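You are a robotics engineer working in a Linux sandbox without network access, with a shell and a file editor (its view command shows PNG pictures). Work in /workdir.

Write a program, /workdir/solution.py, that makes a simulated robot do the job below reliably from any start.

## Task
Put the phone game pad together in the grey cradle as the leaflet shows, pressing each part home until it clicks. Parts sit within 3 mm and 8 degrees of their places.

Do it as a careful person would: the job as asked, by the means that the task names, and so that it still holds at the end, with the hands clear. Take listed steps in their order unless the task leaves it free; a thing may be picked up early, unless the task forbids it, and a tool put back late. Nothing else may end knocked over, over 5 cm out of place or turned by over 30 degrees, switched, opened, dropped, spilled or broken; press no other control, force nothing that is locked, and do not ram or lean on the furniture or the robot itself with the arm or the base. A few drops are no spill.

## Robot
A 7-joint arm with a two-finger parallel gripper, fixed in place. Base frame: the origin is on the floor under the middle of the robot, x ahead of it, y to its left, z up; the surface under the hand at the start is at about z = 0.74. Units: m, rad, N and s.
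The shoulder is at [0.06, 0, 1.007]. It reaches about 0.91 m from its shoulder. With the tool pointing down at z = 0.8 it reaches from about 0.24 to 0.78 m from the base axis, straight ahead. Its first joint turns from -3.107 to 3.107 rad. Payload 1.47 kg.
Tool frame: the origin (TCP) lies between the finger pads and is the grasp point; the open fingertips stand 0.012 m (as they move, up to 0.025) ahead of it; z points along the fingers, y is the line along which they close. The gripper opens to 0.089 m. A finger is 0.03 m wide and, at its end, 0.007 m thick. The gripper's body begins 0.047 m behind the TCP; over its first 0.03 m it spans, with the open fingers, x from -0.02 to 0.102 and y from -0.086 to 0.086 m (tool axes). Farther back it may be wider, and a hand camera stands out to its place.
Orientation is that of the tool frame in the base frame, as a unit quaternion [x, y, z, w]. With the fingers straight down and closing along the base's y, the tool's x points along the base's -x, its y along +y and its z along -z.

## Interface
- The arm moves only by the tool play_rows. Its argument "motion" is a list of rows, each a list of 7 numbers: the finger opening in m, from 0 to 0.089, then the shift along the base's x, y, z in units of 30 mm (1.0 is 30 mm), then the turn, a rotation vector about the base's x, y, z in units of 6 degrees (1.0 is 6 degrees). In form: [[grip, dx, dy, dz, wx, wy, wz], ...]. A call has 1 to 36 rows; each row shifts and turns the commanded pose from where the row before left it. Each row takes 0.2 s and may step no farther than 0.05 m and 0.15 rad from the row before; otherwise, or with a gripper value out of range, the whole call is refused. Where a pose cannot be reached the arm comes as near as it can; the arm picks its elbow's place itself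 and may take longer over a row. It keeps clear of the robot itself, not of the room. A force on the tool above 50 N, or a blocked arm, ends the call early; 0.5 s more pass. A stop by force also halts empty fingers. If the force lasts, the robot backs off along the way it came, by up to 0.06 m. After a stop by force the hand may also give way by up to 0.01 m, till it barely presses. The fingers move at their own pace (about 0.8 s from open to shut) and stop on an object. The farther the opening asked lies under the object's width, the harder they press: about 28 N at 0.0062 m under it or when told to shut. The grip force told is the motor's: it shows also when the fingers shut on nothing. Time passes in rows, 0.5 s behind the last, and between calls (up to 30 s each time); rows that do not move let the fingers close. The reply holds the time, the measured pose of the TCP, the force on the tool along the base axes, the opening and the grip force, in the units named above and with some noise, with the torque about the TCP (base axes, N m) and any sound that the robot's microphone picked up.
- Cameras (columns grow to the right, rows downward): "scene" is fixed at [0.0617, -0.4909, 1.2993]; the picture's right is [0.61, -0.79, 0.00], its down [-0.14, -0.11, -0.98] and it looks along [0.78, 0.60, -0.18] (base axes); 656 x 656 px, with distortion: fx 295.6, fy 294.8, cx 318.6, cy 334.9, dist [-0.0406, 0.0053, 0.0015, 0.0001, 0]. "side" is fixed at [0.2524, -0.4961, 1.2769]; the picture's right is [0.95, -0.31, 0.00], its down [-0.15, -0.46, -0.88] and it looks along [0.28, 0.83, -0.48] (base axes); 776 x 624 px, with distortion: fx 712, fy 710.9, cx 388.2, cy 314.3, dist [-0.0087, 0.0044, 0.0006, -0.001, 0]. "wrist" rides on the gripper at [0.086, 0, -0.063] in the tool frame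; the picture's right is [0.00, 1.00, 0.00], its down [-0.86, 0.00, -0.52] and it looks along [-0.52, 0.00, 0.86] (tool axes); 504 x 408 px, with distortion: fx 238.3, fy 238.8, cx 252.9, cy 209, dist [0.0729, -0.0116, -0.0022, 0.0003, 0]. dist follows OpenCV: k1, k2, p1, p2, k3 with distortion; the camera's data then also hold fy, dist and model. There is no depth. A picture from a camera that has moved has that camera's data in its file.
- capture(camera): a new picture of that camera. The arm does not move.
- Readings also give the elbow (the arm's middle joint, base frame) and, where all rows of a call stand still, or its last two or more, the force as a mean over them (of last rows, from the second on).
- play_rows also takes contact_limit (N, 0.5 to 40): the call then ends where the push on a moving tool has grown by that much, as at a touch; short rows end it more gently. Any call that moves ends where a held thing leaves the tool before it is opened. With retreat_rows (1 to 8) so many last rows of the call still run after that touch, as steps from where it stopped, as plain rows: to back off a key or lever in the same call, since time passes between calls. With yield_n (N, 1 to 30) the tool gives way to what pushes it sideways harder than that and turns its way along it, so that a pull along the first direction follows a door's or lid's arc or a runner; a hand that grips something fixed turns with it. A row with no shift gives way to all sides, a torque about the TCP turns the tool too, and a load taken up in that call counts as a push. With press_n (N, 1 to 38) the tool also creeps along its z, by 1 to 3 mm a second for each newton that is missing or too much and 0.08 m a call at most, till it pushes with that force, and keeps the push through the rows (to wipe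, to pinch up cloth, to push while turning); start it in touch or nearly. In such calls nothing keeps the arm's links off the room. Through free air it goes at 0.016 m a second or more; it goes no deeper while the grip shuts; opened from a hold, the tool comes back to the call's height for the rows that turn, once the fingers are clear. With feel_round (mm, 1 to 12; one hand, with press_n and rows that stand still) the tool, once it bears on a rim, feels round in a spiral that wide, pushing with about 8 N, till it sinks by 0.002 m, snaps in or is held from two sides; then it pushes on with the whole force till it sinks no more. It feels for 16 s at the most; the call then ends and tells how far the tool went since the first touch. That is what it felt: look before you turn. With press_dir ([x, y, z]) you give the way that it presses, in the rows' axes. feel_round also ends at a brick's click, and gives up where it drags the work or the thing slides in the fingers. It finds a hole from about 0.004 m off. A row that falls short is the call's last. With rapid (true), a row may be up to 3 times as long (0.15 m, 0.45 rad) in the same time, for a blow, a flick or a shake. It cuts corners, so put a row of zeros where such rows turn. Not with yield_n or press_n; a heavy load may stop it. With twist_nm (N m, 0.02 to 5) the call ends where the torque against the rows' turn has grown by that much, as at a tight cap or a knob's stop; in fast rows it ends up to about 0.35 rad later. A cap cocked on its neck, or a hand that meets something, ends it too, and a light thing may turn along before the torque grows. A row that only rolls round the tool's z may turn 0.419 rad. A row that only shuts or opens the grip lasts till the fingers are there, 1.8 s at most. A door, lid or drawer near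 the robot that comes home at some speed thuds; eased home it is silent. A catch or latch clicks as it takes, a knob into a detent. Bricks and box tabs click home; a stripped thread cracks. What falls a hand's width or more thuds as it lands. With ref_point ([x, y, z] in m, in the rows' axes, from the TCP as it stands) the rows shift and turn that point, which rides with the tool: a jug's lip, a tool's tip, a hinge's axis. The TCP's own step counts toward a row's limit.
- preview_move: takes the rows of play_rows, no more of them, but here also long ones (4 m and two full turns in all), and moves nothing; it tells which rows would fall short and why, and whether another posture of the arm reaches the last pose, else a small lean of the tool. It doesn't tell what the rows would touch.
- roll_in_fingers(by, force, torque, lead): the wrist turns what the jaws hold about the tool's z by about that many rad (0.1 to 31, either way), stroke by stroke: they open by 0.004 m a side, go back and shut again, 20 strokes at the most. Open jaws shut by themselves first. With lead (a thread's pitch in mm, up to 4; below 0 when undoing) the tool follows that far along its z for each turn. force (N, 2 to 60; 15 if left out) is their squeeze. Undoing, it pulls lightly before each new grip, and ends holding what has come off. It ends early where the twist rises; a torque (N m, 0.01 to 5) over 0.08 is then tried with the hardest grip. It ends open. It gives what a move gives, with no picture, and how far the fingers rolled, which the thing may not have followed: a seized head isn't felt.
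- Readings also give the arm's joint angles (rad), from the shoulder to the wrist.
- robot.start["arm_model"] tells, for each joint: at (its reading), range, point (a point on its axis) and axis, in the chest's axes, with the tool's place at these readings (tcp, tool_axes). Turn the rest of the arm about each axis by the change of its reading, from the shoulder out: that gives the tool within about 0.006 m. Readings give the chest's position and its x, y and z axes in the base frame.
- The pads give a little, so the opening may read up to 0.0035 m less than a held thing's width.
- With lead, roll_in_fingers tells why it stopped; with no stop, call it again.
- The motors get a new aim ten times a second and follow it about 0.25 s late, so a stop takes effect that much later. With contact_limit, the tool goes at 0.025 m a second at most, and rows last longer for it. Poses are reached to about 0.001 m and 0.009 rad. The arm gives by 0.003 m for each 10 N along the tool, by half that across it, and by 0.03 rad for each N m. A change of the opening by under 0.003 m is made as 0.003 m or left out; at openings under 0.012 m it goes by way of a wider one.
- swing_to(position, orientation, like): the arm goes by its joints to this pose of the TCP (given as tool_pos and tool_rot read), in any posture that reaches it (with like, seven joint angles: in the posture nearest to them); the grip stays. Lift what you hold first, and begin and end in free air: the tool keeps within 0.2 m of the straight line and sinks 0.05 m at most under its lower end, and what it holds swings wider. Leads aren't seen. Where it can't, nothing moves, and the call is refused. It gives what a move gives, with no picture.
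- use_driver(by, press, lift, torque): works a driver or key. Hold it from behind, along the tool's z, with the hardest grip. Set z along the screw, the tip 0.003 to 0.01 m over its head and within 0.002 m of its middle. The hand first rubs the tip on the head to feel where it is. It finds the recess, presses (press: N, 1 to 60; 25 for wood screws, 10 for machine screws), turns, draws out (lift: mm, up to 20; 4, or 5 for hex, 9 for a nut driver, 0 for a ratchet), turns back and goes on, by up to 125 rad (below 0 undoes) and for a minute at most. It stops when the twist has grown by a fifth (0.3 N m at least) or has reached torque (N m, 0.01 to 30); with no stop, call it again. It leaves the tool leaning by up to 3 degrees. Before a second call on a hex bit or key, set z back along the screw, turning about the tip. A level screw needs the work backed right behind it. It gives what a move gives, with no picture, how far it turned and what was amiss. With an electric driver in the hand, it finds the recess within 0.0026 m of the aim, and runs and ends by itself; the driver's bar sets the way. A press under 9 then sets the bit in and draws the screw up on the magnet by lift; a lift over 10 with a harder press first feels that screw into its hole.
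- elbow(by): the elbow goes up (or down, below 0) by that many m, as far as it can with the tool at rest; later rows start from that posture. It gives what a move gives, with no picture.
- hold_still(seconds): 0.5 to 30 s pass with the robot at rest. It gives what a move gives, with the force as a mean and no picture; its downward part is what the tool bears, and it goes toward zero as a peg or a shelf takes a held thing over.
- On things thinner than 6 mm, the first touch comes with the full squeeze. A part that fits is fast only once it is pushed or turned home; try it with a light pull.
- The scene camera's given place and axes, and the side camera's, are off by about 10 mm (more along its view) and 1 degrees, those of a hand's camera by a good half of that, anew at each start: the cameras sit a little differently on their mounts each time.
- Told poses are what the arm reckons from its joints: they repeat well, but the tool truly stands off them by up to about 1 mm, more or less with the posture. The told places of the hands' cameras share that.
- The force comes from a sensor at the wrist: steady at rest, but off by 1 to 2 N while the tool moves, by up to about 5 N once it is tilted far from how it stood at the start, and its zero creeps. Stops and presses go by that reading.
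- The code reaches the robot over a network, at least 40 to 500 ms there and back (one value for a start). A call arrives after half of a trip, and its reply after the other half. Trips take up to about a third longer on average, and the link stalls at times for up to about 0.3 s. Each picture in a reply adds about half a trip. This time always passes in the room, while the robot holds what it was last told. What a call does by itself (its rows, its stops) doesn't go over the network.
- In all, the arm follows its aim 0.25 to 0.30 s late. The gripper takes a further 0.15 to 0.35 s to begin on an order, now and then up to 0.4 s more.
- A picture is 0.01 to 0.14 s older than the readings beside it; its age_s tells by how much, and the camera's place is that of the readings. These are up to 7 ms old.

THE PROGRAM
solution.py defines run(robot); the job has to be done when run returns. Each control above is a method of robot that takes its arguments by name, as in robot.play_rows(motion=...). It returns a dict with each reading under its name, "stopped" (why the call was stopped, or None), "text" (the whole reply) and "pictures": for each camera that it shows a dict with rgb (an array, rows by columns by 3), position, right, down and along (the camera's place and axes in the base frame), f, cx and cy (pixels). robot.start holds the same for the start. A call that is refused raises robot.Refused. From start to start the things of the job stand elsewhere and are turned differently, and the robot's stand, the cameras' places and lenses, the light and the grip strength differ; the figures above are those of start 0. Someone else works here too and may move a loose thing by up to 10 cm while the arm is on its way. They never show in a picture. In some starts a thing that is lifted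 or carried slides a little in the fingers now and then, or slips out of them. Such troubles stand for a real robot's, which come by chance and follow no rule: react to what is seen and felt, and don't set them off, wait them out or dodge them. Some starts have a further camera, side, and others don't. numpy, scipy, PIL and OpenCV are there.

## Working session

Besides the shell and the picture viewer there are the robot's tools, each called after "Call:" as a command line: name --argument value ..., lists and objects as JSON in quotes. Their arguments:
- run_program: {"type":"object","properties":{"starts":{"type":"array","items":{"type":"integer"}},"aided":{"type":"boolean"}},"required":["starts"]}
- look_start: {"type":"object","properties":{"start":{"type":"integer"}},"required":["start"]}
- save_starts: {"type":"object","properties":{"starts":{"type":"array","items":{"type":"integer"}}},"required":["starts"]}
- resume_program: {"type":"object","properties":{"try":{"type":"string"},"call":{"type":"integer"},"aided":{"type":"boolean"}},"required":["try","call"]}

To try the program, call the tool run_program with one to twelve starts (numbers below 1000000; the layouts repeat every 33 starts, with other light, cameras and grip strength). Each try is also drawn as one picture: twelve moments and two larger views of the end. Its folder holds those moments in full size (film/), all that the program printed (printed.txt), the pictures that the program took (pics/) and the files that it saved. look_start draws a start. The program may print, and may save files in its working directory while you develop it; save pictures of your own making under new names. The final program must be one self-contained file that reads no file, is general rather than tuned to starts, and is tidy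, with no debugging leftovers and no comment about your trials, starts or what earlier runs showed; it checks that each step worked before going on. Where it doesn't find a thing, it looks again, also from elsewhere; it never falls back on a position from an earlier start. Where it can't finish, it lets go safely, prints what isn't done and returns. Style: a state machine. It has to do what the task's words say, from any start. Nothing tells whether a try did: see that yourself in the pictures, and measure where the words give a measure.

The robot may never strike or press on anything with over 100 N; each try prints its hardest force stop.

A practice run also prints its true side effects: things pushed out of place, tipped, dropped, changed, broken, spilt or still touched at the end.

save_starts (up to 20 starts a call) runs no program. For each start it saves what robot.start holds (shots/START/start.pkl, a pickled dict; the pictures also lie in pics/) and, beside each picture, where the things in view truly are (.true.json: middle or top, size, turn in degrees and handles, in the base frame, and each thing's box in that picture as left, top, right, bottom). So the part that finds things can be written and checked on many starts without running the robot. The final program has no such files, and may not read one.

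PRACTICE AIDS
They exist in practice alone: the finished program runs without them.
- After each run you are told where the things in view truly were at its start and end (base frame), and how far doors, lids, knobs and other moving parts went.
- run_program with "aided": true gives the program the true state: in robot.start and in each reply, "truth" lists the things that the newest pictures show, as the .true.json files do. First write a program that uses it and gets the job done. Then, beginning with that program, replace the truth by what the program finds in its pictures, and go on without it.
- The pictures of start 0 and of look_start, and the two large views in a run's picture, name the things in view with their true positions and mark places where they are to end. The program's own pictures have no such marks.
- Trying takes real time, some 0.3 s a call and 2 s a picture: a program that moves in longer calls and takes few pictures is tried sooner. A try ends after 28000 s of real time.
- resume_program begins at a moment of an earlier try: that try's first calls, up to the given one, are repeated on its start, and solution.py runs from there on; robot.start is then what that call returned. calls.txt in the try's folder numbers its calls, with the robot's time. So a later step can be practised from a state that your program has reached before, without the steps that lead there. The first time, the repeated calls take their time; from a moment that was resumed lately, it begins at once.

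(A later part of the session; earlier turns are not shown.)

```bash
cd /workdir && cat src/e_arm.py src/f_bench.py
```

```text
# ---------------------------------------------------------------- the arm

POINTING_DOWN = turn(y=np.pi)
CAMERA_IN_TOOL = shift(0.0863, 0, -0.0637) @ turn(y=-0.5433) @ turn(z=np.pi / 2)


def hand_down(yaw, lean=0.0):
    """The tool pointing down with its camera looking along `yaw`, leaning that way by `lean`."""
    return turn(z=yaw) @ turn(y=-lean) @ POINTING_DOWN


class Setback(Exception):
    """Something did not go as planned."""


class Kinematics:
    """The arm's model, for many postures at a time."""

    def __init__(self, start):
        model = start["arm_model"]
        chest = pose(start["chest position"], np.array(start["chest axes"]).T)
        self.rest, self.limits = np.array(model["at"]), np.array(model["range"])
        self.points = apply(chest, model["point"])
        self.axes = unit(np.array(model["axis"]) @ chest[:3, :3].T)
        self.crosses = [np.cross(np.eye(3), axis) for axis in self.axes]
        axes = Rotation.from_matrix(np.array(model["tool_axes"]).T).as_matrix()
        self.tool = chest @ pose(model["tcp"], axes)
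        self.shoulder = self.points[1]

    def forward(self, joints):
        """Tool poses, and a point and the direction of each joint's axis."""
        T = np.tile(np.eye(4), (len(joints), 1, 1))
        points, axes = [], []
        for angle, point, axis, K in zip((joints - self.rest).T, self.points, self.axes, self.crosses):
            points.append(T[:, :3, :3] @ point + T[:, :3, 3])
            axes.append(T[:, :3, :3] @ axis)
            link = np.tile(np.eye(4), (len(joints), 1, 1))
            link[:, :3, :3] += np.sin(angle)[:, None, None] * K + (1 - np.cos(angle))[:, None, None] * (K @ K)
            link[:, :3, 3] = point - link[:, :3, :3] @ point
            T = T @ link
        return T @ self.tool, np.stack(points, 1), np.stack(axes, 1)

    def postures(self, targets):
        """Elbow-up joint angles for each tool pose and how awkward they are, inf if they fall short."""
        wrists = np.array([[0, 1.2, 0], [0, -0.5, 0], [1.4, 0.6, -1.4], [-1.4, 0.6, 1.4]])
        count = len(targets)
        targets = np.repeat(np.array(targets), len(wrists), 0)
        flanges = targets[:, :3, 3] - 0.25 * targets[:, :3, 2] - self.shoulder
        joints = np.c_[np.tile([0, 0.5, 0, 1.8], (len(targets), 1)), np.tile(wrists, (count, 1))]
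        joints[:, 0] = np.arctan2(flanges[:, 1], flanges[:, 0])
        joints[:, 6] += np.pi + joints[:, 0] - np.arctan2(-targets[:, 0, 1], targets[:, 1, 1])
        lowest, highest = self.limits[:6, 0] + 0.08, self.limits[:6, 1] - 0.08
        lowest[3:], highest[4] = (0.65, -1.8, -0.8), 1.8
        for _ in range(40):
            tools, points, axes = self.forward(joints)
            turns = Rotation.from_matrix(targets[:, :3, :3] @ tools[:, :3, :3].transpose(0, 2, 1))
            error = np.c_[targets[:, :3, 3] - tools[:, :3, 3], 0.3 * turns.as_rotvec()]
            Jt = np.concatenate([np.cross(axes, tools[:, None, :3, 3] - points), 0.3 * axes], 2)
            J = Jt.transpose(0, 2, 1)
            upright = -0.3 * joints[..., None] * (np.arange(7) == 2)[:, None]
            gain = np.linalg.solve(J @ Jt + 2e-5 * np.eye(6), error[..., None] - J @ upright)
            change = (upright + Jt @ gain)[..., 0]
            joints += change * 0.3 / np.maximum(np.abs(change).max(1, keepdims=True), 0.3)
            joints[:, :6] = np.clip(joints[:, :6], lowest, highest)
        joints[:, 6] = wrap(joints[:, 6])
        reached = (np.linalg.norm(error, axis=1) < 0.5 * MM) & (np.abs(joints[:, 2]) < 0.8) \
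            & (np.abs(joints[:, 6]) < self.limits[6, 1] - 0.12) & (points[:, 5, 2] > BENCH_HEIGHT + 0.1)
        twist, elbow, roll, wrist = np.abs(joints[:, 2:6]).T
        strains = 2 * twist + 0.2 * roll + 4 * np.maximum(0, elbow - 2.55) + np.maximum(0, 0.4 - wrist)
        strains[~reached] = np.inf
        best = strains.reshape(count, -1).argmin(1) + len(wrists) * np.arange(count)
        return joints[best], strains[best]

    def strains(self, targets):
        """How awkward the poses are, inf if not reached with some to spare; like ones are solved once."""
        targets = np.array(targets).reshape(-1, 4, 4)
        targets[:, :3, 3] += 0.008 * unit(targets[:, :3, 3] - self.shoulder)
        near = np.linalg.norm(targets[:, :3, 3] - 0.27 * targets[:, :3, 2] - self.shoulder, axis=1) < 0.8
        strains = np.full(len(targets), np.inf)
        if near.any():
            _, first, alike = np.unique(np.round(targets[near, :3].reshape(-1, 12) * 100), axis=0,
                                        return_index=True, return_inverse=True)
            strains[near] = self.postures(targets[near][first])[1][alike.ravel()]
        return strains


class Arm:
    """The robot's controls in terms of poses.

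    `tool` is the measured pose. Rows count from the commanded one, which is not told: `aim` is
    its estimate, a running mean over the last `landings` in free air.
    """

    def __init__(self, robot):
        self.robot = robot
        self.reading = robot.start
        self.kinematics = Kinematics(robot.start)
        self.aim, self.landings = self.tool, 1
        self.grip = WIDEST
        self.mount = np.eye(4)
        self.sounds = []

    @property
    def tool(self):
        return pose(self.reading["tool_pos"], Rotation.from_quat(self.reading["tool_rot"]).as_matrix())

    @property
    def joints(self):
        return np.array(self.reading["joint angles"])

    @property
    def opening(self):
        return self.reading["opening"]

    def note(self, reading):
        self.reading = self.listen(reading)
        return reading["stopped"]

    def listen(self, reply):
        self.sounds += [reply["heard"]] if reply.get("heard") else []
        return reply

    def row(self, offset=np.zeros(3), rotation=np.zeros(3)):
        return [float(v) for v in (self.grip, *offset / 0.03, *rotation / (6 * DEG))]

    def move(self, *targets, stride=0.045, rest=0, **options):
        """Goes through the poses in straight lines and tells why it was stopped, if it was."""
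        rows = []
        for target in targets:
            offset, rotation = target[:3, 3] - self.aim[:3, 3], rotation_between(self.aim, target)
            count = int(max(np.linalg.norm(offset) / stride, np.linalg.norm(rotation) / 0.145)) + 1
            rows += [self.row(offset / count, rotation / count)] * count
            self.aim = target
        stopped = self.note(self.robot.play_rows(motion=rows + [self.row()] * rest, **options))
        self.land(stopped or distance(self.aim, self.tool) > 1.8 * MM)
        return stopped

    def land(self, astray):
        """Draws the aim toward the measured pose, all the way if the motion did not end as told."""
        self.landings = 1 if astray else min(self.landings + 1, 5)
        error = np.r_[self.tool[:3, 3] - self.aim[:3, 3], rotation_between(self.aim, self.tool)] / self.landings
        self.aim = pose(self.aim[:3, 3] + error[:3], (turn(*error[3:]) @ self.aim)[:3, :3])

    def go(self, *targets, **options):
        """A move that nothing is expected to stop."""
        if self.move(*targets, **options):
            raise Setback(self.reading["stopped"])

    def is_at(self, target, slack=1):
        return distance(self.tool, target) < 3 * MM * slack \
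            and np.linalg.norm(rotation_between(self.tool, target)) < 0.03 * slack

    def raise_elbow(self):
        """Brings the elbow back up, from where it has drifted to the side."""
        if abs(self.joints[2]) > 0.6:
            self.note(self.robot.elbow(by=0.3))
            self.land(astray=True)

    def press(self, force, rows=5, **options):
        self.note(self.robot.play_rows(motion=[self.row()] * rows, press_n=force,
                                       press_dir=[0, 0, -1], **options))
        self.land(astray=True)

    def ease(self):
        """Takes the load off after a press, so that the hand does not spring when it comes free."""
        self.press(1, rows=7, yield_n=1)

        self.grip = float(np.clip(opening, 0, WIDEST))
        self.note(self.robot.play_rows(motion=[self.row()]))

    def look(self):
        """A picture of the hand camera, placed by the tool's reading and the calibrated mount."""
        view = View(self.listen(self.robot.capture(camera="wrist"))["pictures"]["wrist"])
        view.tool = pose(self.tool[:3, 3], view.pose[:3, :3] @ CAMERA_IN_TOOL[:3, :3].T)
        view.pose = view.tool @ CAMERA_IN_TOOL @ self.mount
        view.covers = [(fingers(self.opening), view.tool)]
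        return view


# ---------------------------------------------------------------- room to move

CLUTTER = 0.026  # no loose thing on the bench is taller than this


def lattice(xs, ys, zs):
    return combinations(xs, ys, zs) * MM


def hand_outline(opening):
    """Points on the outside of the hand in the tool frame: on the fingertips, and farther back."""
    tip, half = fingertip(opening) / MM, opening / 2 / MM
    faces = [side * (half + depth) for side in (-1, 1) for depth in (0.3, 3.5, 7)]
    ribs = [side * (half + depth) for side in (-1, 1) for depth in (10, 13.5)]
    tips = np.vstack([lattice(np.linspace(-15, 15, 13), faces, [tip]),
                      lattice((-15, 15), faces, tip - np.arange(3, 38, 3)),
                      lattice(np.linspace(-11, 11, 9), ribs, [tip - 9]),
                      lattice((-11, 11), ribs, tip - np.arange(12, 38, 4))])
    body = np.vstack([lattice((-12, 0, 12), np.linspace(-half - 14, half + 14, 9), [tip - 40]),
                      lattice((-8, 8), (-half - 25, half + 25), [tip - 55]),
                      lattice((-8, 8), (-half - 38, half + 38), (tip - 70, tip - 90)),
                      lattice((-18, 0, 18), np.linspace(-48, 48, 7), [-47]),
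                      lattice((-32, 32), (-45, -15, 15, 45), (-80, -115, -150)),
                      lattice((-42, 0, 42), (-42, 0, 42), (-170, -210, -250)),
                      lattice((-60,), (-14, 14), (-80, -120)),
                      lattice((80, 95, 112), (-12, 12), (-55, -75, -92)),
                      lattice((50, 65), (0,), (-90,))])
    return tips, body


def under_fingers(tool, opening):
    """Bumps that end at the lowest edges of the two fingertips."""
    edge = np.clip(-tool[2, 0], -0.1, 0.1) * 0.15
    places = apply(tool, [(edge, side * (opening / 2 + 6 * MM), fingertip(opening)) for side in (-1, 1)])
    return [Thing(BUMP, shift(*place) @ turn(z=yaw_of(tool))) for place in places]


class Relief:
    """The heights of everything on the bench, on a grid of 1 mm in the pad frame; `floor` is the least."""

    CORNER = np.array([-0.5, -0.45])
    SHAPE = (950, 1100)

    def __init__(self, pad, things, floor=0.0):
        self.to_pad, self.floor = inverse(pad), floor
        self.hub = apply(pad, (0, -0.05, 0))[:2]
        x, y = (start + MM * np.arange(count) for start, count in zip(self.CORNER, self.SHAPE[::-1]))
        heights = np.zeros(self.SHAPE, np.float32)
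        heights[np.ix_(y > -0.06, x > 0.405)] = CLUTTER
        heights[:, x < -0.455] = heights[y > 0.44] = heights[np.ix_(y > 0.24, x > 0.43)] = 1.0
        for solid, T in solids(things):
            self.stamp(heights, solid, self.to_pad @ T)
        self.near = cv2.dilate(heights, np.ones((3, 3), np.uint8))
        self.wide = cv2.dilate(heights, np.ones((19, 19), np.uint8))

    def stamp(self, heights, solid, T):
        cells = self.cells(apply(T, solid.hull))
        low, high = cells.min(0), cells.max(0) + 1
        ground = grid(*[self.CORNER[k] + MM * np.arange(low[k], high[k]) for k in (0, 1)])
        own = np.zeros(ground.shape[:2], np.float32)
        for block in solid.blocks:
            points, normals = apply(T, block.vertices), block.normals @ T[:3, :3].T
            outline = cv2.convexHull(self.cells(points) - low)
            inside = cv2.fillConvexPoly(np.zeros(own.shape, np.uint8), outline, 1) > 0
            if not block.cut:
                up = normals[:, 2] > 0.3
                tops = (block.offsets[up] + (T[:3, 3] - ground[inside]) @ normals[up].T) / normals[up, 2]
                own[inside] = np.maximum(own[inside], np.minimum(tops.min(1), points[:, 2].max()))
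            elif tilt_of(T) < 3 * DEG:
                own[inside] = points[:, 2].min()
        patch = heights[low[1]:high[1], low[0]:high[0]]
        np.maximum(patch, own, out=patch)

    def cells(self, points):
        cells = np.round((points[..., :2] - self.CORNER) / MM).astype(np.int32)
        return np.clip(cells, 0, np.array(self.SHAPE[::-1], np.int32) - 1)

    def gap(self, poses, points, wide=False):
        """For each pose: how high the lowest of the points that ride on it is over what is below."""
        poses = self.to_pad @ np.asarray(poses)
        placed = points @ poses[:, :3, :3].transpose(0, 2, 1) + poses[:, None, :3, 3]
        cells = self.cells(placed)
        heights = (self.wide if wide else self.near)[cells[..., 1], cells[..., 0]]
        return (placed[..., 2] - np.maximum(heights, self.floor)).min(1, initial=np.inf)

    def sight_gap(self, point, sights, radius):
        """For each line of sight to a thing of that radius: how high it passes over the others."""
        rays = apply(self.to_pad, point - sights[:, None] * np.arange(radius + 3 * MM, 0.13, 2 * MM)[:, None])
        cells = self.cells(rays)
        return (rays[..., 2] - self.near[cells[..., 1], cells[..., 0]]).min(1)

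    def hand_gap(self, tools, opening):
        tips, body = hand_outline(opening)
        return np.minimum(self.gap(tools, tips), self.gap(tools, body, wide=True) - 3 * MM)


class Pilot:
    """Takes the hand from place to place over the relief."""

    def __init__(self, arm):
        self.arm = arm
        self.kinematics = arm.kinematics

    def travel(self, target, relief, load):
        """Goes to a pose, no higher than needed; `load` are points of a held part in the tool frame."""
        arm = self.arm
        goal = self.kinematics.postures([target])[0][0]
        for _ in range(4):
            arm.raise_elbow()
            way = self.route(target, goal, relief, load)
            if all(self.follow(leg) for leg in np.array_split(way, 1 + len(way) // 14)):
                if arm.landings == 1 or not arm.is_at(target):
                    arm.go(target, rest=1)
                if arm.is_at(target):
                    return
        raise Setback("the arm fell short")

    def follow(self, leg):
        self.arm.go(*leg, rest=1)
        self.arm.raise_elbow()
        return self.arm.is_at(leg[-1], slack=8)

    def route(self, target, goal, relief, load):
        """Poses on a way that turns as the joints would, lifted clear of the relief.

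        Where something tall is in the way, the hand turns nearer to the middle of the bench.
        """
        arm, fine = self.arm, 4
        start, ends = arm.aim, np.array([arm.joints, goal])
        probe = self.kinematics.forward(np.linspace(*ends, 30))[0]
        pace = max(np.linalg.norm(rotation_between(*pair)) for pair in zip(probe, probe[1:])) * 29
        count = fine * (int(max(distance(start, target) / 0.04, pace / 0.13)) + 1) + 1
        turns = self.kinematics.forward(np.linspace(*ends, count))[0]
        turns[0], turns[-1] = start, target
        turns[:, :3, 3] = np.linspace(start[:3, 3], target[:3, 3], count)
        radii = np.linalg.norm(turns[:, :2, 3], axis=1, keepdims=True)
        turns[1:-1, :2, 3] *= np.maximum(1, min(0.36, radii[0, 0], radii[-1, 0]) / radii[1:-1])
        for steps in np.array([0, 2, 4, 6]) * fine:
            way = np.pad(turns, ((steps, steps), (0, 0), (0, 0)), mode="edge")
            inward = 0.03 / fine * np.r_[np.arange(steps), np.full(count, steps), np.arange(steps)[::-1]]
            homeward = relief.hub - way[:, :2, 3]
            way[:, :2, 3] += unit(homeward) * np.minimum(inward, np.linalg.norm(homeward, axis=1))[:, None]
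            gaps = [relief.hand_gap(way, opening) for opening in (arm.opening, max(arm.grip, arm.opening))]
            lift = np.maximum(0, 0.011 - np.min(gaps + [relief.gap(way, load, wide=True)], 0))
            if lift.max() < 0.1:
                break
        needed = np.where(lift > 0, way[:, 2, 3] + np.minimum(lift, 0.1), 0)
        way[:, 2, 3] = np.maximum(way[:, 2, 3], maximum_filter1d(needed, 3 * fine + 1))
        return way[::fine]

    def viewpoint(self, point, reach, slant, relief, radius=0.1, unlike=(), facing=None, aside=22.5 * DEG):
        """A reachable tool pose that shows a thing of that radius from about that far and that slant.

        The line of sight differs from those in `unlike`; `facing` is a yaw to prefer, and `aside`
        an angle between the line of sight and the fingers.
        """
        tools, sights, costs = [], [], []
        for yaw, lean, off_axis, stretch in itertools.product(
                np.arange(0, 360, 15) * DEG, np.arange(-30, 61, 15) * DEG, (15 * DEG, 30 * DEG), (1, 1.25, 1.6)):
            tool = hand_down(yaw, lean)
            sight = tool[:3, :3] @ (-np.sin(off_axis), 0, np.cos(off_axis))
            tool[:3, 3] = point - sight * reach * stretch - tool[:3, :3] @ CAMERA_IN_TOOL[:3, 3]
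            likeness = sum(max(0, 45 * DEG - np.arccos(np.clip(sight @ other, -1, 1))) for other in unlike)
            turned = np.linalg.norm(rotation_between(self.arm.aim, tool)) if facing is None \
                else 4 * abs(wrap(yaw - facing))
            tools.append(tool)
            sights.append(sight)
            costs.append(abs(np.arccos(-sight[2]) - slant) + 2 * likeness + 0.15 * turned
                         + 0.3 * abs(lean) + stretch + abs(off_axis - aside))
        blocked = np.clip(1 - relief.sight_gap(point, np.array(sights), radius) / (6 * MM), 0, 3)
        tools = np.array(tools)[np.argsort(costs + 0.6 * blocked)]
        tools = tools[relief.hand_gap(tools, WIDEST) > 0.015]
        for first in range(0, len(tools), 40):
            strains = self.kinematics.postures(tools[first:first + 40])[1]
            if strains.min() < np.inf:
                return tools[first + np.argmin(strains + 0.015 * np.arange(len(strains)))]
        raise Setback("the camera cannot get there")
```

```bash
cd /workdir && cat src/g_plan.py; cat t33.py; cat t21.py; cat dev.py; cat ed.py
```

```text
# ---------------------------------------------------------------- choosing grasps

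LEANS = np.array([0, 12, -12, 25, -25, 33, -33, -45, -57, -62]) * DEG
ASKEW = np.array([0, 12, -12, 22, -22, 31, -31]) * DEG  # the part swings round, some or all the way, as the jaws close
PAD_WIDTH, PAD_LENGTH = 0.03, 0.036
SPARE = 8 * MM  # the fingers come down this much wider than they must

# tool: the pose of the hand that takes the part; part: its pose once the jaws have squared it
GRASP = np.dtype([("tool", float, (4, 4)), ("part", float, (4, 4)), ("lean", float), ("askew", float),
                  ("width", float), ("opening", float), ("cost", float)])
# goal: the pose in which the part is let go; berth: the fixture that it then is in, None for the bench
Plan = namedtuple("Plan", "grasp goal berth")


def hold_of(grasp):
    """The tool's pose in the frame of the part."""
    return np.linalg.inv(grasp.part) @ grasp.tool


def pinches(patch, lean):
    """Places for the middle of the fingertips on a side of a part, seen along the closing line.

    Gives places, centres of contact and costs: a deep grip in the middle of part and pad is cheap.
    """
    along, back = np.array([np.cos(lean), np.sin(lean)]), np.array([-np.sin(lean), np.cos(lean)])
    low, high = patch.min(0), patch.max(0)
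    steps = np.maximum((2.5 * MM, 0.7 * MM), (high - low) / 25)
    count = int(((high[0] - low[0]) / 2 + PAD_WIDTH) / steps[0])
    corners = grid((low[0] + high[0]) / 2 + steps[0] * np.arange(-count, count + 1),
                   np.arange(high[1] - 3.5 * MM, low[1] - 6 * MM, -steps[1]))[..., :2].reshape(-1, 2)
    tips = corners + along * np.copysign(PAD_WIDTH / 2, lean)
    offsets = patch - tips[:, None]
    depths = np.min([offsets @ back, PAD_WIDTH / 2 - np.abs(offsets @ along), PAD_LENGTH - offsets @ back], 0)
    firm = depths.max(1) > 3 * MM
    tips, depths = tips[firm], depths[firm]
    contacts = (depths > 0) @ patch / (depths > 0).sum(1, keepdims=True)
    shallow = np.clip(1 - depths.max(1) / (9 * MM), 0, 1)
    return tips, contacts, (4 * shallow ** 2 + 12 * np.abs(contacts[:, 0]) + 1.2 * abs(lean)
                            + 25 * np.abs((contacts - tips) @ along) + 10 * (contacts - tips) @ back)


def flanks(thing):
    """The ways to close on a part's first block along a level line.

    Gives the part's squared pose, a level frame with y along that line, points on the block's
    side in that frame's x and z, and the width.
    """
    kind, solid = thing.kind, thing.kind.solid
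    if kind.turns:
        ways = [(thing.pose, turn(z=yaw * DEG)) for yaw in range(0, 360, 90)]
    else:
        ways = [(thing.pose @ turn(z=yaw * DEG), np.eye(4)) for yaw in range(0, 360, 15)]
    if np.ptp(solid.blocks[0].vertices[:, 2]) > solid.high[2] - 2 * MM:
        ways += [(thing.pose, ON_FRONT), (thing.pose, ON_BACK)]
    for T, way in ways:
        block = apply(inverse(way), solid.blocks[0].vertices)
        closing, width = (T @ way)[:3, 1], np.ptp(block[:, 1])
        if abs(closing[2]) > (0.5 if kind.turns or tilt_of(T) < 1 else 0.14) or width > 0.07:
            continue
        level = unit(closing * (1, 1, 0))
        part = about_middle(solid, T, turn(*np.cross(closing, level)))
        frame = shift(*middle(thing)) @ turn(z=np.arctan2(-level[0], level[1]))
        side = block[block[:, 1] > block[:, 1].max() - 0.1 * MM]
        xs, zs = (np.linspace(side[:, k].min(), side[:, k].max(), int(np.ptp(side[:, k]) / MM) + 1) for k in (0, 2))
        patch = apply(inverse(frame) @ part @ way, grid(xs, zs).reshape(-1, 3)[:, [0, 2, 1]])
        yield part, frame, patch[:, ::2], width


def grasps(thing, bench):
    """All grasps of a part that keep the fingertips off the bench or card under it."""
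    solid = thing.kind.solid
    ground = min(CARD, apply(thing.pose, solid.hull)[:, 2].min() - bench)
    found = [np.zeros(0, GRASP)]
    for (part, frame, patch, width), lean in itertools.product(flanks(thing), LEANS):
        tips, contacts, costs = pinches(patch, lean)
        lowest = frame[2, 3] + tips[:, 1] - abs(np.sin(lean)) * PAD_WIDTH / 2 - bench
        tools = np.tile(hand_down(0, lean) @ shift(z=-fingertip(width)), (len(tips), 1, 1))
        tools[:, [0, 2], 3] += tips
        pivots = apply(frame, contacts[:, :1] * (1, 0, 0))
        for askew in ASKEW if lean < -20 * DEG and (thing.kind.turns or tilt_of(part) > 1) else ASKEW[:1]:
            swings = np.tile(turn(z=askew), (len(tips), 1, 1))
            swings[:, :3, 3] = pivots - apply(turn(z=askew), pivots)
            batch = np.zeros(len(tips), GRASP)
            batch["tool"], batch["part"], batch["lean"] = swings @ frame @ tools, swings @ part, lean
            batch["askew"], batch["width"] = askew, width
            batch["opening"] = min(WIDEST, width / np.cos(askew) + 1.4 * PAD_WIDTH * abs(np.tan(askew)) + SPARE)
            batch["cost"] = costs + 3 * abs(askew) + (askew != 0) + 0.8 * (lowest < CARD)
            margin = np.ptp(patch[:, 0]) / 2 - width / 2 * abs(np.tan(askew)) - 0.012
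            found.append(batch[(lowest > ground + 0.7 * MM) & ((askew == 0) | (np.abs(contacts[:, 0]) < max(margin, 2 * MM)))])
    return np.concatenate(found).view(np.recarray)


class Planner:
    """Finds a grasp of a part that also serves to put it in its seat, or else nearer to that."""

    def __init__(self, kinematics, pad, others):
        self.kinematics, self.pad, self.others = kinematics, pad, others
        self.relief = Relief(pad, others)

    def strains(self, relief, tools, openings, gap):
        """How awkward each pose and opening is, inf unless the hand has that gap and gets there."""
        strains = np.full(len(tools), np.inf)
        for opening in set(openings):
            alike = openings == opening
            strains[alike] = np.where(relief.hand_gap(tools[alike], opening) > gap, 0, np.inf)
        for rise in (0, 0.03):
            clear = strains < np.inf
            strains[clear] += self.kinematics.strains(shift(z=rise) @ tools[clear]) / 2
        return strains

    def picks(self, thing, failed=(), steepest=np.pi):
        """The grasps that the hand has room and reach for, in batches, cheapest first.

        The hand is to lean by no more than `steepest` once the part is upright.
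        """
        relief, hull = Relief(self.pad, self.others + [thing]), thing.kind.solid.hull
        found = grasps(thing, self.pad[2, 3])
        found = found[-hold_of(found)[:, 2, 2] >= np.cos(steepest)]
        for tool in failed:
            found.cost += np.abs(found.tool - tool).max((1, 2)) < 0.1
        found = found[np.argsort(found.cost)]
        room = min(0, self.relief.gap([thing.pose], hull)[0]) - 3 * MM
        for first in range(0, len(found), 2000):
            batch = found[first:first + 2000]
            batch = batch[self.relief.gap(batch.part, hull) > room]
            batch.cost += self.strains(relief, batch.tool, batch.opening, 0.5 * MM)
            if (batch.cost < np.inf).any():
                yield batch[np.argsort(batch.cost)][:np.sum(batch.cost < np.inf)]

    def direct(self, thing, berths, failed=()):
        """A plan that takes the part straight to the first of the berths that it can, if any."""
        kind = thing.kind
        for grasps_at_hand in self.picks(thing, failed, (63 if kind is BOARD else 34) * DEG):
            for berth in berths:
                ways = 2 if berth.kind is HOLDER else kind.turns or 4
                goals = np.array([berth.pose @ turn(z=2 * np.pi * way / ways) for way in range(ways)])
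                batch, ends = np.repeat(grasps_at_hand, ways), np.tile(goals, (len(grasps_at_hand), 1, 1))
                tools = ends @ hold_of(batch)
                costs = batch.cost + 0.5 * np.arccos(-tools[:, 2, 2].clip(-1, 1)) \
                    + 0.1 * np.abs(tools[:, :3, 1] @ self.pad[:3, 0]) \
                    + self.strains(self.relief, tools, batch.width + 0.5 * MM, MM - kind.drop)
                if costs.min() < np.inf:
                    return Plan(batch[costs.argmin()], ends[costs.argmin()], berth.kind)
        return None

    def turnovers(self, thing, failed):
        """Ways to put the part down as near to upright as can be, best first.

        Each is a grasp, the part's pose when let go over the origin and its pose once settled.
        """
        kind, options = thing.kind, {}
        for batch in self.picks(thing, failed):
            for grasp in batch[np.unique(np.c_[batch.lean, hold_of(batch)[:, :3].reshape(-1, 12)].round(3),
                                         axis=0, return_index=True)[1]]:
                to_part = inverse(hold_of(grasp))
                axes = (hand_down(0) @ to_part)[:3, :3]
                axis = axes[:, 2 if abs(axes[1, 2]) < 0.5 else 0]
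                for wanted in wrap(np.arctan2(axis[0], axis[2]) + np.arange(4) * np.pi / 2):
                    lean = np.clip(wanted, LEANS.min(), LEANS.max())
                    held, settled = hand_down(0, lean) @ to_part, hand_down(0, wanted) @ to_part
                    corner = -fingertip(grasp.width) * np.cos(lean) - PAD_WIDTH / 2 * abs(np.sin(lean))
                    cost = grasp.cost - 5 * settled[2, 2] + 4 * abs(wanted - lean) + 0.3 * abs(lean)
                    key = tuple(np.round([wanted, *grasp.tool[:3, :3].ravel()], 1))
                    if abs(wanted - lean) < 29 * DEG and cost < options.get(key, (np.inf,))[0] \
                            and corner > apply(held, kind.solid.hull)[:, 2].min() + MM \
                            and any(abs(settled[2, 2] - rest[2, 2]) < 0.1 for rest in kind.rests):
                        options[key] = cost, grasp, *[kind.resting(T, (0, 0, 0), 0) for T in (held, settled)]
            if len(options) > 30:
                break
        return [option[1:] for option in sorted(options.values(), key=lambda option: option[0])]

    def free_spots(self, radius):
        """Level frames on the bare bench in front of the mat with that much room round them."""
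        places = grid(np.arange(-0.36, 0.37, 0.03), (-0.15, -0.18, -0.21, -0.24)).reshape(-1, 3)
        spots = np.array([self.pad @ pose(place) for place in places])
        ring = np.array([(r * np.cos(a), r * np.sin(a), 0) for a in np.arange(24) * 15 * DEG
                         for r in np.linspace(0, radius, 8)])
        costs = np.abs(np.linalg.norm(spots[:, :2, 3], axis=1) - 0.56) + 0.1 * (places[:, 1] > -0.17)
        spots = spots[np.argsort(costs)]
        return spots[self.relief.gap(spots, ring, wide=True) > -MM]

    def staged(self, thing, berths, failed=()):
        """A plan that puts the part on the bench, if possible so that it goes to a berth from there."""
        spots, fallback = self.free_spots(thing.kind.solid.radius + 0.02)[:24], None
        for grasp, held, settled in self.turnovers(thing, failed)[:4]:
            for yaw in np.array([0, 4, 2, 6, 1, 3, 5, 7]) * 45 * DEG:
                frames = spots @ turn(z=yaw)
                strains = self.strains(self.relief, frames @ held @ hold_of(grasp),
                                       np.full(len(frames), grasp.width + SPARE), 0.3 * MM)
                if strains.min() < np.inf:
                    frame = frames[np.argmin(strains + 0.02 * np.arange(len(frames)))]
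                    plan = Plan(grasp, frame @ held, None)
                    if self.direct(Thing(thing.kind, frame @ settled), berths):
                        return plan
                    fallback = fallback or plan
            if fallback:
                break
        return fallback

    def tug(self, thing):
        """A pose that sets a corner of the shut fingertips in a hollow of a big part, and a pull.

        The pull draws the part toward the robot; the board only as far as it stays on its riser.
        """
        solid, shoulder = thing.kind.solid, self.kinematics.shoulder
        hollows = apply(thing.pose, [(x * MM, y * MM, solid.high[2]) for x, y in STICK_PLACES])
        hollow = min(hollows, key=lambda point: np.linalg.norm(point - shoulder))
        inward = unit((shoulder - hollow) * (1, 1, 0))
        tools = np.array([shift(*hollow) @ hand_down(np.arctan2(inward[1], inward[0]) + aside, lean)
                          @ shift(x=-PAD_WIDTH / 2, z=-fingertip(0))
                          for lean, aside in combinations((-35, -45), (0, -15, 15, -30, 30)) * DEG])
        strains = self.strains(self.relief, tools, np.zeros(len(tools)), 0)
        limit = np.array((25, 9, 0) if thing.kind is BOARD else (60, 60, 0)) * MM
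        pull = thing.pose[:3, :3] @ np.clip(0.06 * inward @ thing.pose[:3, :3], -limit, limit) * (1, 1, 0)
        shares = np.linspace(0.1, 1, 10)
        free = self.relief.gap([shift(*share * pull) @ thing.pose for share in shares], solid.skin, wide=True) > -2 * MM
        if strains.min() == np.inf or not free[0]:
            raise Setback("it is out of reach")
        return tools[strains.argmin()], pull * shares[np.logical_and.accumulate(free)][-1]

    def push(self, point):
        """The pose in which the shut fingertips bear on a point with most room."""
        yaws = yaw_of(self.pad) + np.arange(24) * 15 * DEG
        tools = np.array([shift(*point) @ hand_down(yaw) @ shift(z=-fingertip(0)) for yaw in yaws])
        merits = np.minimum(self.relief.hand_gap(tools, 0), 4 * MM) - MM * self.kinematics.strains(tools)
        return tools[np.argmax(merits + 0.1 * MM * np.cos(4 * (yaws - yaws[0])))]
"""clip chains for all layouts"""
exec(open('t11.py').read().split("only=[")[0])
for s in map(int,halves([str(k) for k in range(33) if k!=5])):
    pad=PADS[s]; pad=shift(*pad[:2,3],0.74)@turn(z=yaw_of(pad)); K=Kinematics(start(s))
    cell=[t for t in things_of(s,pad) if t.kind is CELL][0]; c=cell.pose if np.cos(yaw_of(cell.pose)-yaw_of(pad))>0 else cell.pose@turn(z=np.pi)
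    H=Thing(HOLDER,c@shift(0.009,-0.0685,-0.008)@turn(z=-3.5*DEG))
    others=[Thing(CRADLE,pad),H,Thing(LEAFLET,pad@LEAFLET_STAND)]+[Thing(x.kind,pad@x.seat) for x in STEPS[:-1]]
    P=Planner(K,pad,others); rng=np.random.default_rng(s); th=Thing(CLIP,CLIP.resting(ON_FRONT,apply(pad,(rng.uniform(-0.3,0.2),-0.14,0)),rng.uniform(0,6.3))); row=[]
    for k in range(4):
        t0=time.process_time(); B=[Thing(CRADLE,pad@STEPS[-1].seat)]+[H]*(tilt_of(th.pose)>1); p=P.direct(th,B) or P.staged(th,B)
        row.append(f'{desc(p)} {time.process_time()-t0:.0f}s')
        if p is None or p.berth is CRADLE: break
        th=Thing(CLIP,p.goal)
    print(s,' | '.join(row),flush=True)
import os,sys; os.environ['OMP_NUM_THREADS']='1'
exec(open('/workdir/data.py').read())
log,sn,st=runviews('020_start87'); J=snapat(sn,177); K=Kinematics(st); P=Planner(K,J.pad,J.others)
def desc(p):
    if p is None: return '-----'
    g=p.grasp; H=hold_of(g); T2=p.goal@H; tip=apply(H,(0,0,fingertip(g.width)))*1000
    return f"a{g.askew/DEG:.0f} l{g.lean/DEG:.0f} x{tip[0]:.0f}"
rad=unit((J.part.pose[:3,3]-K.shoulder)*(1,1,0)); print('off radial',wrap(yaw_of(J.part.pose)-np.arctan2(rad[1],rad[0]),np.pi)/DEG)
for pull in (0,0.01):
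    row=[]
    for yaw in (0,-5,-10,-15,-25):
        T=shift(*-rad*pull)@about_middle(BOARD.solid,J.part.pose,turn(z=yaw*DEG)); th=Thing(BOARD,T)
        b=next(P.picks(th),None)
        row.append(f"{yaw}: {0 if b is None else len(b)} {desc(P.direct(th,J.seat_pose))}")
    print(pull,' | '.join(row))
# reach of the low fingertip corner against lean and azimuth off radial
for lean in (0,-12,-25,-33,-45,-57,-62):
    row=[]
    for off in (0,20,33,45,60,90):
        rs=np.arange(0.70,0.98,0.005); az=np.arctan2(rad[1],rad[0])
        T=[shift(*(K.shoulder*(1,1,0)+rad*r+UP*0.748))@hand_down(az+np.pi+off*DEG,lean*DEG)@shift(x=-0.015*(lean<0),z=-fingertip(0.042)) for r in rs]
        s=K.strains(T); row.append(f'{rs[s<np.inf].max():.3f}' if (s<np.inf).any() else '-')
    print(lean,row)
V=[e['view'] for e in log if 'view' in e and e['n']<=177][-2:]
sheet([overlay(v,[(BOARD.solid,J.part.pose)],size=(700,450),pad=30) for v in V],2)
"""dev: load the sections as one namespace"""
import glob as _g
for _f in sorted(_g.glob('/workdir/src/*.py')): exec(compile(open(_f).read(),_f,'exec'))
np.set_printoptions(precision=4,suppress=True,linewidth=170)
def overlay(view,items,size=(420,320),pad=8,gamma=0.55,covers=()):
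    """crop round the first item, edges drawn as dots; picture turned upright"""
    uvs=[]
    for solid,T in items:
        e=solid.edges(apply(inverse(T),view.eye),0.8/238); P=apply(T,e.points); uvs.append(view.project(P[~view.hides(P,covers)]))
    box=view.project(apply(items[0][1],items[0][0].hull)); lo=box.min(0)-pad; hi=box.max(0)+pad; s=min(size[0]/(hi-lo)[0],size[1]/(hi-lo)[1]); c=(lo+hi)/2
    A=np.array([[-s,0,size[0]/2+c[0]*s],[0,-s,size[1]/2+c[1]*s]]); im=cv2.warpAffine((255*(np.clip(view.rgb[:,:,::-1],0,255)/255.)**gamma).astype(np.uint8),A,size,flags=cv2.INTER_CUBIC)
    for uv,col in zip(uvs,[(255,0,255),(0,255,0),(255,255,0),(0,0,255)]*9):
        for q in uv@A[:,:2].T+A[:,2]: cv2.circle(im,(int(q[0]*8),int(q[1]*8)),8,col,-1,cv2.LINE_AA,3)
    return im
def sheet(ims,n,name='/workdir/v/a.png',labels=None):
    ims=[i.copy() for i in ims]
    for i,l in zip(ims,labels or []): cv2.putText(i,str(l),(3,14),0,0.5,(0,0,0),3); cv2.putText(i,str(l),(3,14),0,0.5,(255,255,255),1)
    ims=ims+[np.zeros_like(ims[0])]*(-len(ims)%n)
    cv2.imwrite(name,np.vstack([np.hstack(ims[i:i+n]) for i in range(0,len(ims),n)]))
import pickle
def runlog(run):
    import glob; return pickle.load(open(glob.glob(f'/workdir/runs/{run:03d}_*/log.pkl')[0],'rb'))
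def crop(rgb,box=(100,130,404,408),s=1.5,gamma=0.5):
    x0,y0,x1,y1=box; return cv2.resize((255*(np.asarray(rgb)[y0:y1,x0:x1,::-1][::-1,::-1]/255.)**gamma).astype(np.uint8),None,fx=s,fy=s,interpolation=cv2.INTER_CUBIC)
def runviews(run):
    """(log, snaps, start); log entries of captures get .view"""
    import glob; d=sorted(glob.glob(f'/workdir/runs/{run}*'))[0]
    log,sn,st=pickle.load(open(d+'/log.pkl','rb')); last=st
    for e in log:
        if 'tool_pos' in e['reply']: last=e['reply']
        if e['pic'] is not None and e['args']['camera']=='wrist':
            v=View(e['pic']); v.tool=pose(last['tool_pos'],v.pose[:3,:3]@CAMERA_IN_TOOL[:3,:3].T); v.pose=v.tool@CAMERA_IN_TOOL@e['mount']; v.covers=[(fingers(last['opening']),v.tool)]
            v.truth=e['reply'].get('truth'); v.n=e['n']; v.state=e['state']; v.step=e['step']; e['view']=v
    return log,sn,st
KINDS={k.name:k for k in [*SEARCH_ORDER,CRADLE,LEAFLET,HOLDER,BUMP]}
def snapat(sn,n):
    import types
    def dec(v):
        if isinstance(v,tuple) and v and isinstance(v[0],str) and v[0]=='T': return Thing(KINDS[v[1]],v[2])
        if isinstance(v,tuple) and v and isinstance(v[0],str) and v[0]=='P':
            g=np.zeros(1,GRASP)
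            for k in v[1]: g[k]=v[1][k]
            return Plan(g.view(np.recarray)[0],*v[2:])
        if isinstance(v,list): return [dec(x) for x in v]
        return v
    a,b=pickle.loads([x for x in sn if x[0]<=n][-1][2]); J=Job.__new__(Job); J.__dict__.update({k:dec(v) for k,v in a.items()}); J.arm=types.SimpleNamespace(**b); return J
def full(v,gamma=0.6,s=1): return cv2.resize((255*(v.rgb[::-1,::-1,::-1]/255.)**gamma).astype(np.uint8),None,fx=s,fy=s,interpolation=cv2.INTER_CUBIC)
def sub(f,a,b,n=1):
    f='/workdir/src/'+f if '/' not in f else f
    s=open(f).read(); assert s.count(a)>=1,(f,a); assert n==0 or s.count(a)==1,('many',a); open(f,'w').write(s.replace(a,b))
def between(f,a,b,new):
    f='/workdir/src/'+f if '/' not in f else f
    s=open(f).read(); i=s.index(a); j=s.index(b,i) if b else len(s); open(f,'w').write(s[:i]+new+s[j:])
```

```bash
cd /workdir && cat src/c_vision.py
```

```text
# ---------------------------------------------------------------- pictures and model fitting

Matches = namedtuple("Matches", "points pixels normals weights expected")
Fit = namedtuple("Fit", "pose support")
LOCKED = 1e-6  # the freedom of a parameter that is to stay as it is


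def sample(image, pixels, outside=0):
    return cv2.remap(image, pixels.astype(np.float32), None, cv2.INTER_LINEAR,
                     borderMode=cv2.BORDER_CONSTANT, borderValue=outside)


class View:
    """A picture with its camera. `covers` are the (solid, pose) pairs that ride in front of it."""

    def __init__(self, picture, covers=()):
        self.rgb = np.asarray(picture["rgb"], np.float32)
        self.focus = np.array([picture["f"], picture.get("fy", picture["f"])])
        self.middle = np.array([picture["cx"], picture["cy"]])
        self.dist = np.array(picture.get("dist", np.zeros(5)), float)
        axes = np.array([picture[name] for name in ("right", "down", "along")], float).T
        self.pose = pose(picture["position"], Rotation.from_matrix(axes).as_matrix())
        self.covers = list(covers)

    @property
    def eye(self):
        return self.pose[:3, 3]

    def project(self, points, camera=None):
        local = apply(inverse(self.pose if camera is None else camera), points)
        depth = np.maximum(local[..., 2], np.hypot(local[..., 0], local[..., 1]) / 1.8 + 1e-6)
        x, y = local[..., 0] / depth, local[..., 1] / depth
        k1, k2, p1, p2, k3 = self.dist
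        r2 = x * x + y * y
        gain = 1 + r2 * (k1 + r2 * (k2 + r2 * k3)) + 2 * (p1 * y + p2 * x)
        return np.stack([x * gain + p2 * r2, y * gain + p1 * r2], -1) * self.focus + self.middle

    def shows(self, pixels, border=3):
        size = np.array(self.rgb.shape[1::-1])
        return np.all((pixels > border) & (pixels < size - 1 - border), -1)

    def hides(self, points, covers=()):
        hidden = np.zeros(len(points), bool)
        rays, ranges = unit(points - self.eye), np.linalg.norm(points - self.eye, axis=1)
        for solid, T in self.covers + list(covers):
            centre = apply(T, solid.centre) - self.eye
            near = centre @ centre - (rays @ centre) ** 2 < solid.radius ** 2
            if near.any():
                depths = solid.cast(apply(inverse(T), self.eye), rays[near] @ T[:3, :3])[0]
                hidden[near] |= depths < ranges[near] - 0.5 * MM
        return hidden

    def outline(self, solid, T, border, covers):
        """Points on the solid's edges that show, their pixels, the ways along them and how many count."""
        edges = solid.edges(apply(inverse(T), self.eye), 0.8 / self.focus[0])
        points = apply(T, edges.points)
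        pixels = self.project(points)
        across = edges.across @ T[:3, :3].T * 0.4 * MM
        hidden = self.hides(np.vstack([points + across, points - across]), covers)
        seen = self.shows(pixels, border) & ~hidden.reshape(2, -1).any(0)
        ahead = self.project(apply(T, edges.points + 0.1 * MM * edges.tangents))
        return edges.points[seen], pixels[seen], unit(ahead - pixels)[seen], max(seen.sum(), 0.4 * len(seen))

    @cached_property
    def structure(self):
        """The products of the picture's slopes, summed over the colours."""
        gx, gy = (cv2.Sobel(self.rgb, cv2.CV_32F, *order, scale=0.22) for order in ((1, 0), (0, 1)))
        return np.dstack([(gx * gx).sum(2), (gx * gy).sum(2), (gy * gy).sum(2)])

    def contrast(self, solid, T, steps, covers):
        """The share of the solid's edges that the picture has, after each small step about its middle."""
        local, pixels, along, expected = self.outline(solid, T, 6, covers)
        if not len(local):
            return np.zeros(len(steps))
        some = slice(None, None, 1 + len(local) // 150)
        flow = np.array([self.project(apply(about_middle(solid, T, nudge(1e-4 * way)), local[some])) - pixels[some]
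                         for way in np.eye(6)], np.float32) / 1e-4
        tx, ty = along[some].T.astype(np.float32)
        shares = []
        for batch in np.array_split(steps.astype(np.float32), 1 + len(steps) // 2000):
            xx, xy, yy = cv2.split(sample(self.structure, pixels[some] + np.tensordot(batch, flow, 1)))
            lengthwise = np.abs(xx * tx ** 2 + 2 * xy * tx * ty + yy * ty ** 2)
            strength = (np.sqrt(np.abs(xx + yy - lengthwise)) - np.sqrt(lengthwise)).clip(0)
            shares.append((strength / (strength + 12)).mean(1))
        return np.concatenate(shares) * len(local) / expected

    def match(self, solid, T, reach, covers=()):
        """Looks for the solid's edges up to `reach` pixels from where pose T puts them."""
        local, pixels, along, expected = self.outline(solid, T, reach + 3, covers)
        if not len(local):
            return Matches(local, pixels, along, np.zeros(0), expected)
        normals = along[:, ::-1] * (-1, 1)
        offsets = np.arange(-reach - 1, reach + 1.1, 0.25)
        line = pixels[:, None] + offsets[:, None] * normals[:, None]
        profile = sum(cv2.remap(self.rgb, (line + k * along[:, None]).astype(np.float32), None,
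                                cv2.INTER_CUBIC) for k in (-1, 0, 1)) / 3
        step = np.linalg.norm(profile[:, 6:] - profile[:, :-6], axis=2)
        offsets = offsets[4:-4]
        peaks = (step[:, 1:-1] > step[:, :-2]) & (step[:, 1:-1] >= step[:, 2:])
        merit = peaks * step[:, 1:-1] * np.exp(-0.85 * (offsets / reach) ** 2)
        best = merit.argmax(1)
        before, top, after = (step[np.arange(len(best)), best + k] for k in range(3))
        offset = offsets[best] + 0.125 * (before - after) / np.minimum(before - 2 * top + after, -1e-6)
        found = merit.max(1) > 5
        return Matches(local[found], (pixels + offset[:, None] * normals)[found], normals[found],
                       np.minimum(1, top[found] / 30), expected)

    def misfit(self, matches, T, camera=None):
        pixels = self.project(apply(T, matches.points), camera)
        return np.sum((pixels - matches.pixels) * matches.normals, 1)


def fit(solid, guess, views, sigma, frame=None, reaches=(3, 2, 1.5), covers=()):
    """Moves a solid onto its edges in the views; sigma is the freedom along and about `frame`."""
    frame = shift(*apply(guess, solid.centre)) if frame is None else frame
    local = inverse(frame) @ guess

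    def residuals(x):
        T = frame @ nudge(x) @ local
        return (np.concatenate([view.misfit(m, T) for view, m in zip(views, matches)]),
                np.concatenate([m.weights for m in matches]))

    x = np.zeros(6)
    for reach in reaches:
        matches = [view.match(solid, frame @ nudge(x) @ local, reach, covers) for view in views]
        x = solve(residuals, x, sigma)
    misfits, weights = residuals(x)
    support = np.sum(weights * (np.abs(misfits) < 0.8)) / max(1, sum(m.expected for m in matches))
    return Fit(frame @ nudge(x) @ local, float(support))


def scan(solid, guess, views, steps, covers=(), count=1):
    """The poses, a few well apart, that the edges in the views favour among steps from a guess."""
    shares = np.mean([view.contrast(solid, guess, steps, covers) for view in views], 0)
    found = []
    for _ in range(count):
        best = shares.argmax()
        found.append(Fit(about_middle(solid, guess, nudge(steps[best])), shares[best]))
        shares[np.linalg.norm((steps - steps[best]) * np.repeat((1, solid.radius), 3), axis=1) < 2.5 * MM] = 0
    return found


# ---------------------------------------------------------------- the cradle

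BENCH_HEIGHT = 0.74

# How the cradle and what lies round it look: x range, y range, blueness, log brightness
CRADLE_SCENE = [
    ((-0.40, 0.37), (-0.16, 0.22), -0.6, 0.15),
    ((-0.32, 0.345), (-0.07, 0.21), 0.5, -0.6),
    ((-0.29, 0.315), (0.10, 0.195), -0.4, -0.2),
    ((-0.29, -0.12), (-0.058, 0.065), -0.4, 0.2),
    ((0.135, 0.31), (-0.058, 0.065), -0.4, 0.2),
    ((-0.098, 0.098), (-0.048, 0.048), 0.0, 0.0),
    ((-0.028, 0.028), (0.0355, 0.0465), -0.1, 0.7),
]


def grid(xs, ys, z=0.0):
    x, y = np.meshgrid(xs, ys)
    return np.stack([x, y, np.full_like(x, z)], -1)


def correlate_cradle(view, frames, span, window, cell):
    """The best match, within `span` of any of the frames, of a window of the cradle's scene."""
    xs, ys = (np.arange(low, high, cell) for low, high in window)
    template = np.zeros((len(ys), len(xs), 2), np.float32)
    for (x0, x1), (y0, y1), *tones in CRADLE_SCENE:
        template[np.ix_((ys >= y0) & (ys < y1), (xs >= x0) & (xs < x1))] = tones
    logs = np.log(cv2.GaussianBlur(view.rgb, None, 0.8) + 8)
    tones = np.dstack([logs[..., 2] - logs[..., 0], logs.mean(2)])
    steps = round(span / cell)
    ground = grid(*[axis[0] + cell * np.arange(-steps, len(axis) + steps) for axis in (xs, ys)], 0.011)
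    best = Fit(None, -1.0)
    for frame in frames:
        flat = sample(tones, view.project(apply(frame, ground)), np.median(tones, (0, 1)).tolist())
        flat += (np.indices(flat.shape).sum(0) % 2).astype(np.float32) * 0.02
        _, score, _, place = cv2.minMaxLoc(cv2.matchTemplate(flat, template, cv2.TM_CCOEFF_NORMED))
        if score > best.support:
            best = Fit(frame @ shift(*(np.array(place) - steps) * cell), score)
    return best


def spot_cradle(view):
    """A rough pose of the cradle from a distant view."""
    frames = [shift(0.2, 0, BENCH_HEIGHT) @ turn(z=yaw * DEG) for yaw in range(0, 360, 5)]
    return correlate_cradle(view, frames, 0.8, CRADLE_SCENE[0][:2], 6 * MM)


def fit_cradle(view, guess, span, slack):
    """The pose of the cradle as one close view has it, within a span and some slack in yaw."""
    sigma, found = [6 * MM] * 3 + [0.015, 0.015, 0.02], []
    for height in np.arange(-20, 21, 5) * MM:
        frames = [guess @ shift(z=height) @ turn(z=yaw) for yaw in np.arange(-slack, slack + 0.01, 1.5 * DEG)]
        near = correlate_cradle(view, frames, span, ((-0.115, 0.115), (-0.062, 0.07)), 1.5 * MM).pose
        steps = combinations(spread(0.03, 1.5 * MM), spread(4 * MM, MM), 0, 0, 0, spread(DEG, DEG))
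        steps[:, :3] = steps[:, :3] @ near[:3, :3].T
        found.append(scan(CRADLE.solid, near, [view], steps)[0])
    tries = [fit(CRADLE.solid, T, [view], sigma, reaches=(5, 4, 3, 2))
             for T, _ in sorted(found, key=lambda f: -f.support)[:4]]
    return fit(CRADLE.solid, max(tries, key=lambda f: f.support).pose, [view], sigma)


def calibrate(views, seen, height):
    """The correction of the hand camera's mount, the pad frame, and how well they explain all views.

    `seen` holds the fit of the cradle that each view gives by itself; `height` is the bench's.
    """
    supports = np.array([found.support for found in seen])
    trusted = supports >= min(0.8 * supports.max(), np.sort(supports)[-3])
    seen = [found.pose for found in seen]
    start = shift(*np.median([T[:2, 3] for T in seen], 0), height) @ turn(z=yaw_of(seen[supports.argmax()]))

    def cameras(x):
        return [shift(*slip) @ view.pose @ nudge(x[6:12]) for view, slip in zip(views, x[12:].reshape(-1, 3))]

    def residuals(x):
        pad = start @ nudge(x[:6])
        return (np.concatenate([view.misfit(m, pad, camera)
                                for view, m, camera in zip(views, matches, cameras(x))]),
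                np.concatenate([m.weights * trust for m, trust in zip(matches, trusted)]))

    sigma = [0.01, 0.01, LOCKED, 2e-4, 2e-4, 0.05] + [0.01] * 3 + [0.02] * 3 + [0.03 * MM] * 3 * len(views)
    x = np.zeros(len(sigma))
    for scale in (10, 2, 0.5, 0.5, 0.5):
        matches = [view.match(CRADLE.solid, T, 2) for view, T in zip(views, seen)]
        x = solve(residuals, x, sigma, scale)
        if scale < 10:
            seen = [view.pose @ inverse(camera) @ start @ nudge(x[:6]) for view, camera in zip(views, cameras(x))]
            trusted[:] = True
    misfits, weights = residuals(x)
    support = np.sum(weights * (np.abs(misfits) < 0.8)) / sum(m.expected for m in matches)
    return nudge(x[6:12]), start @ nudge(x[:6]), support
```

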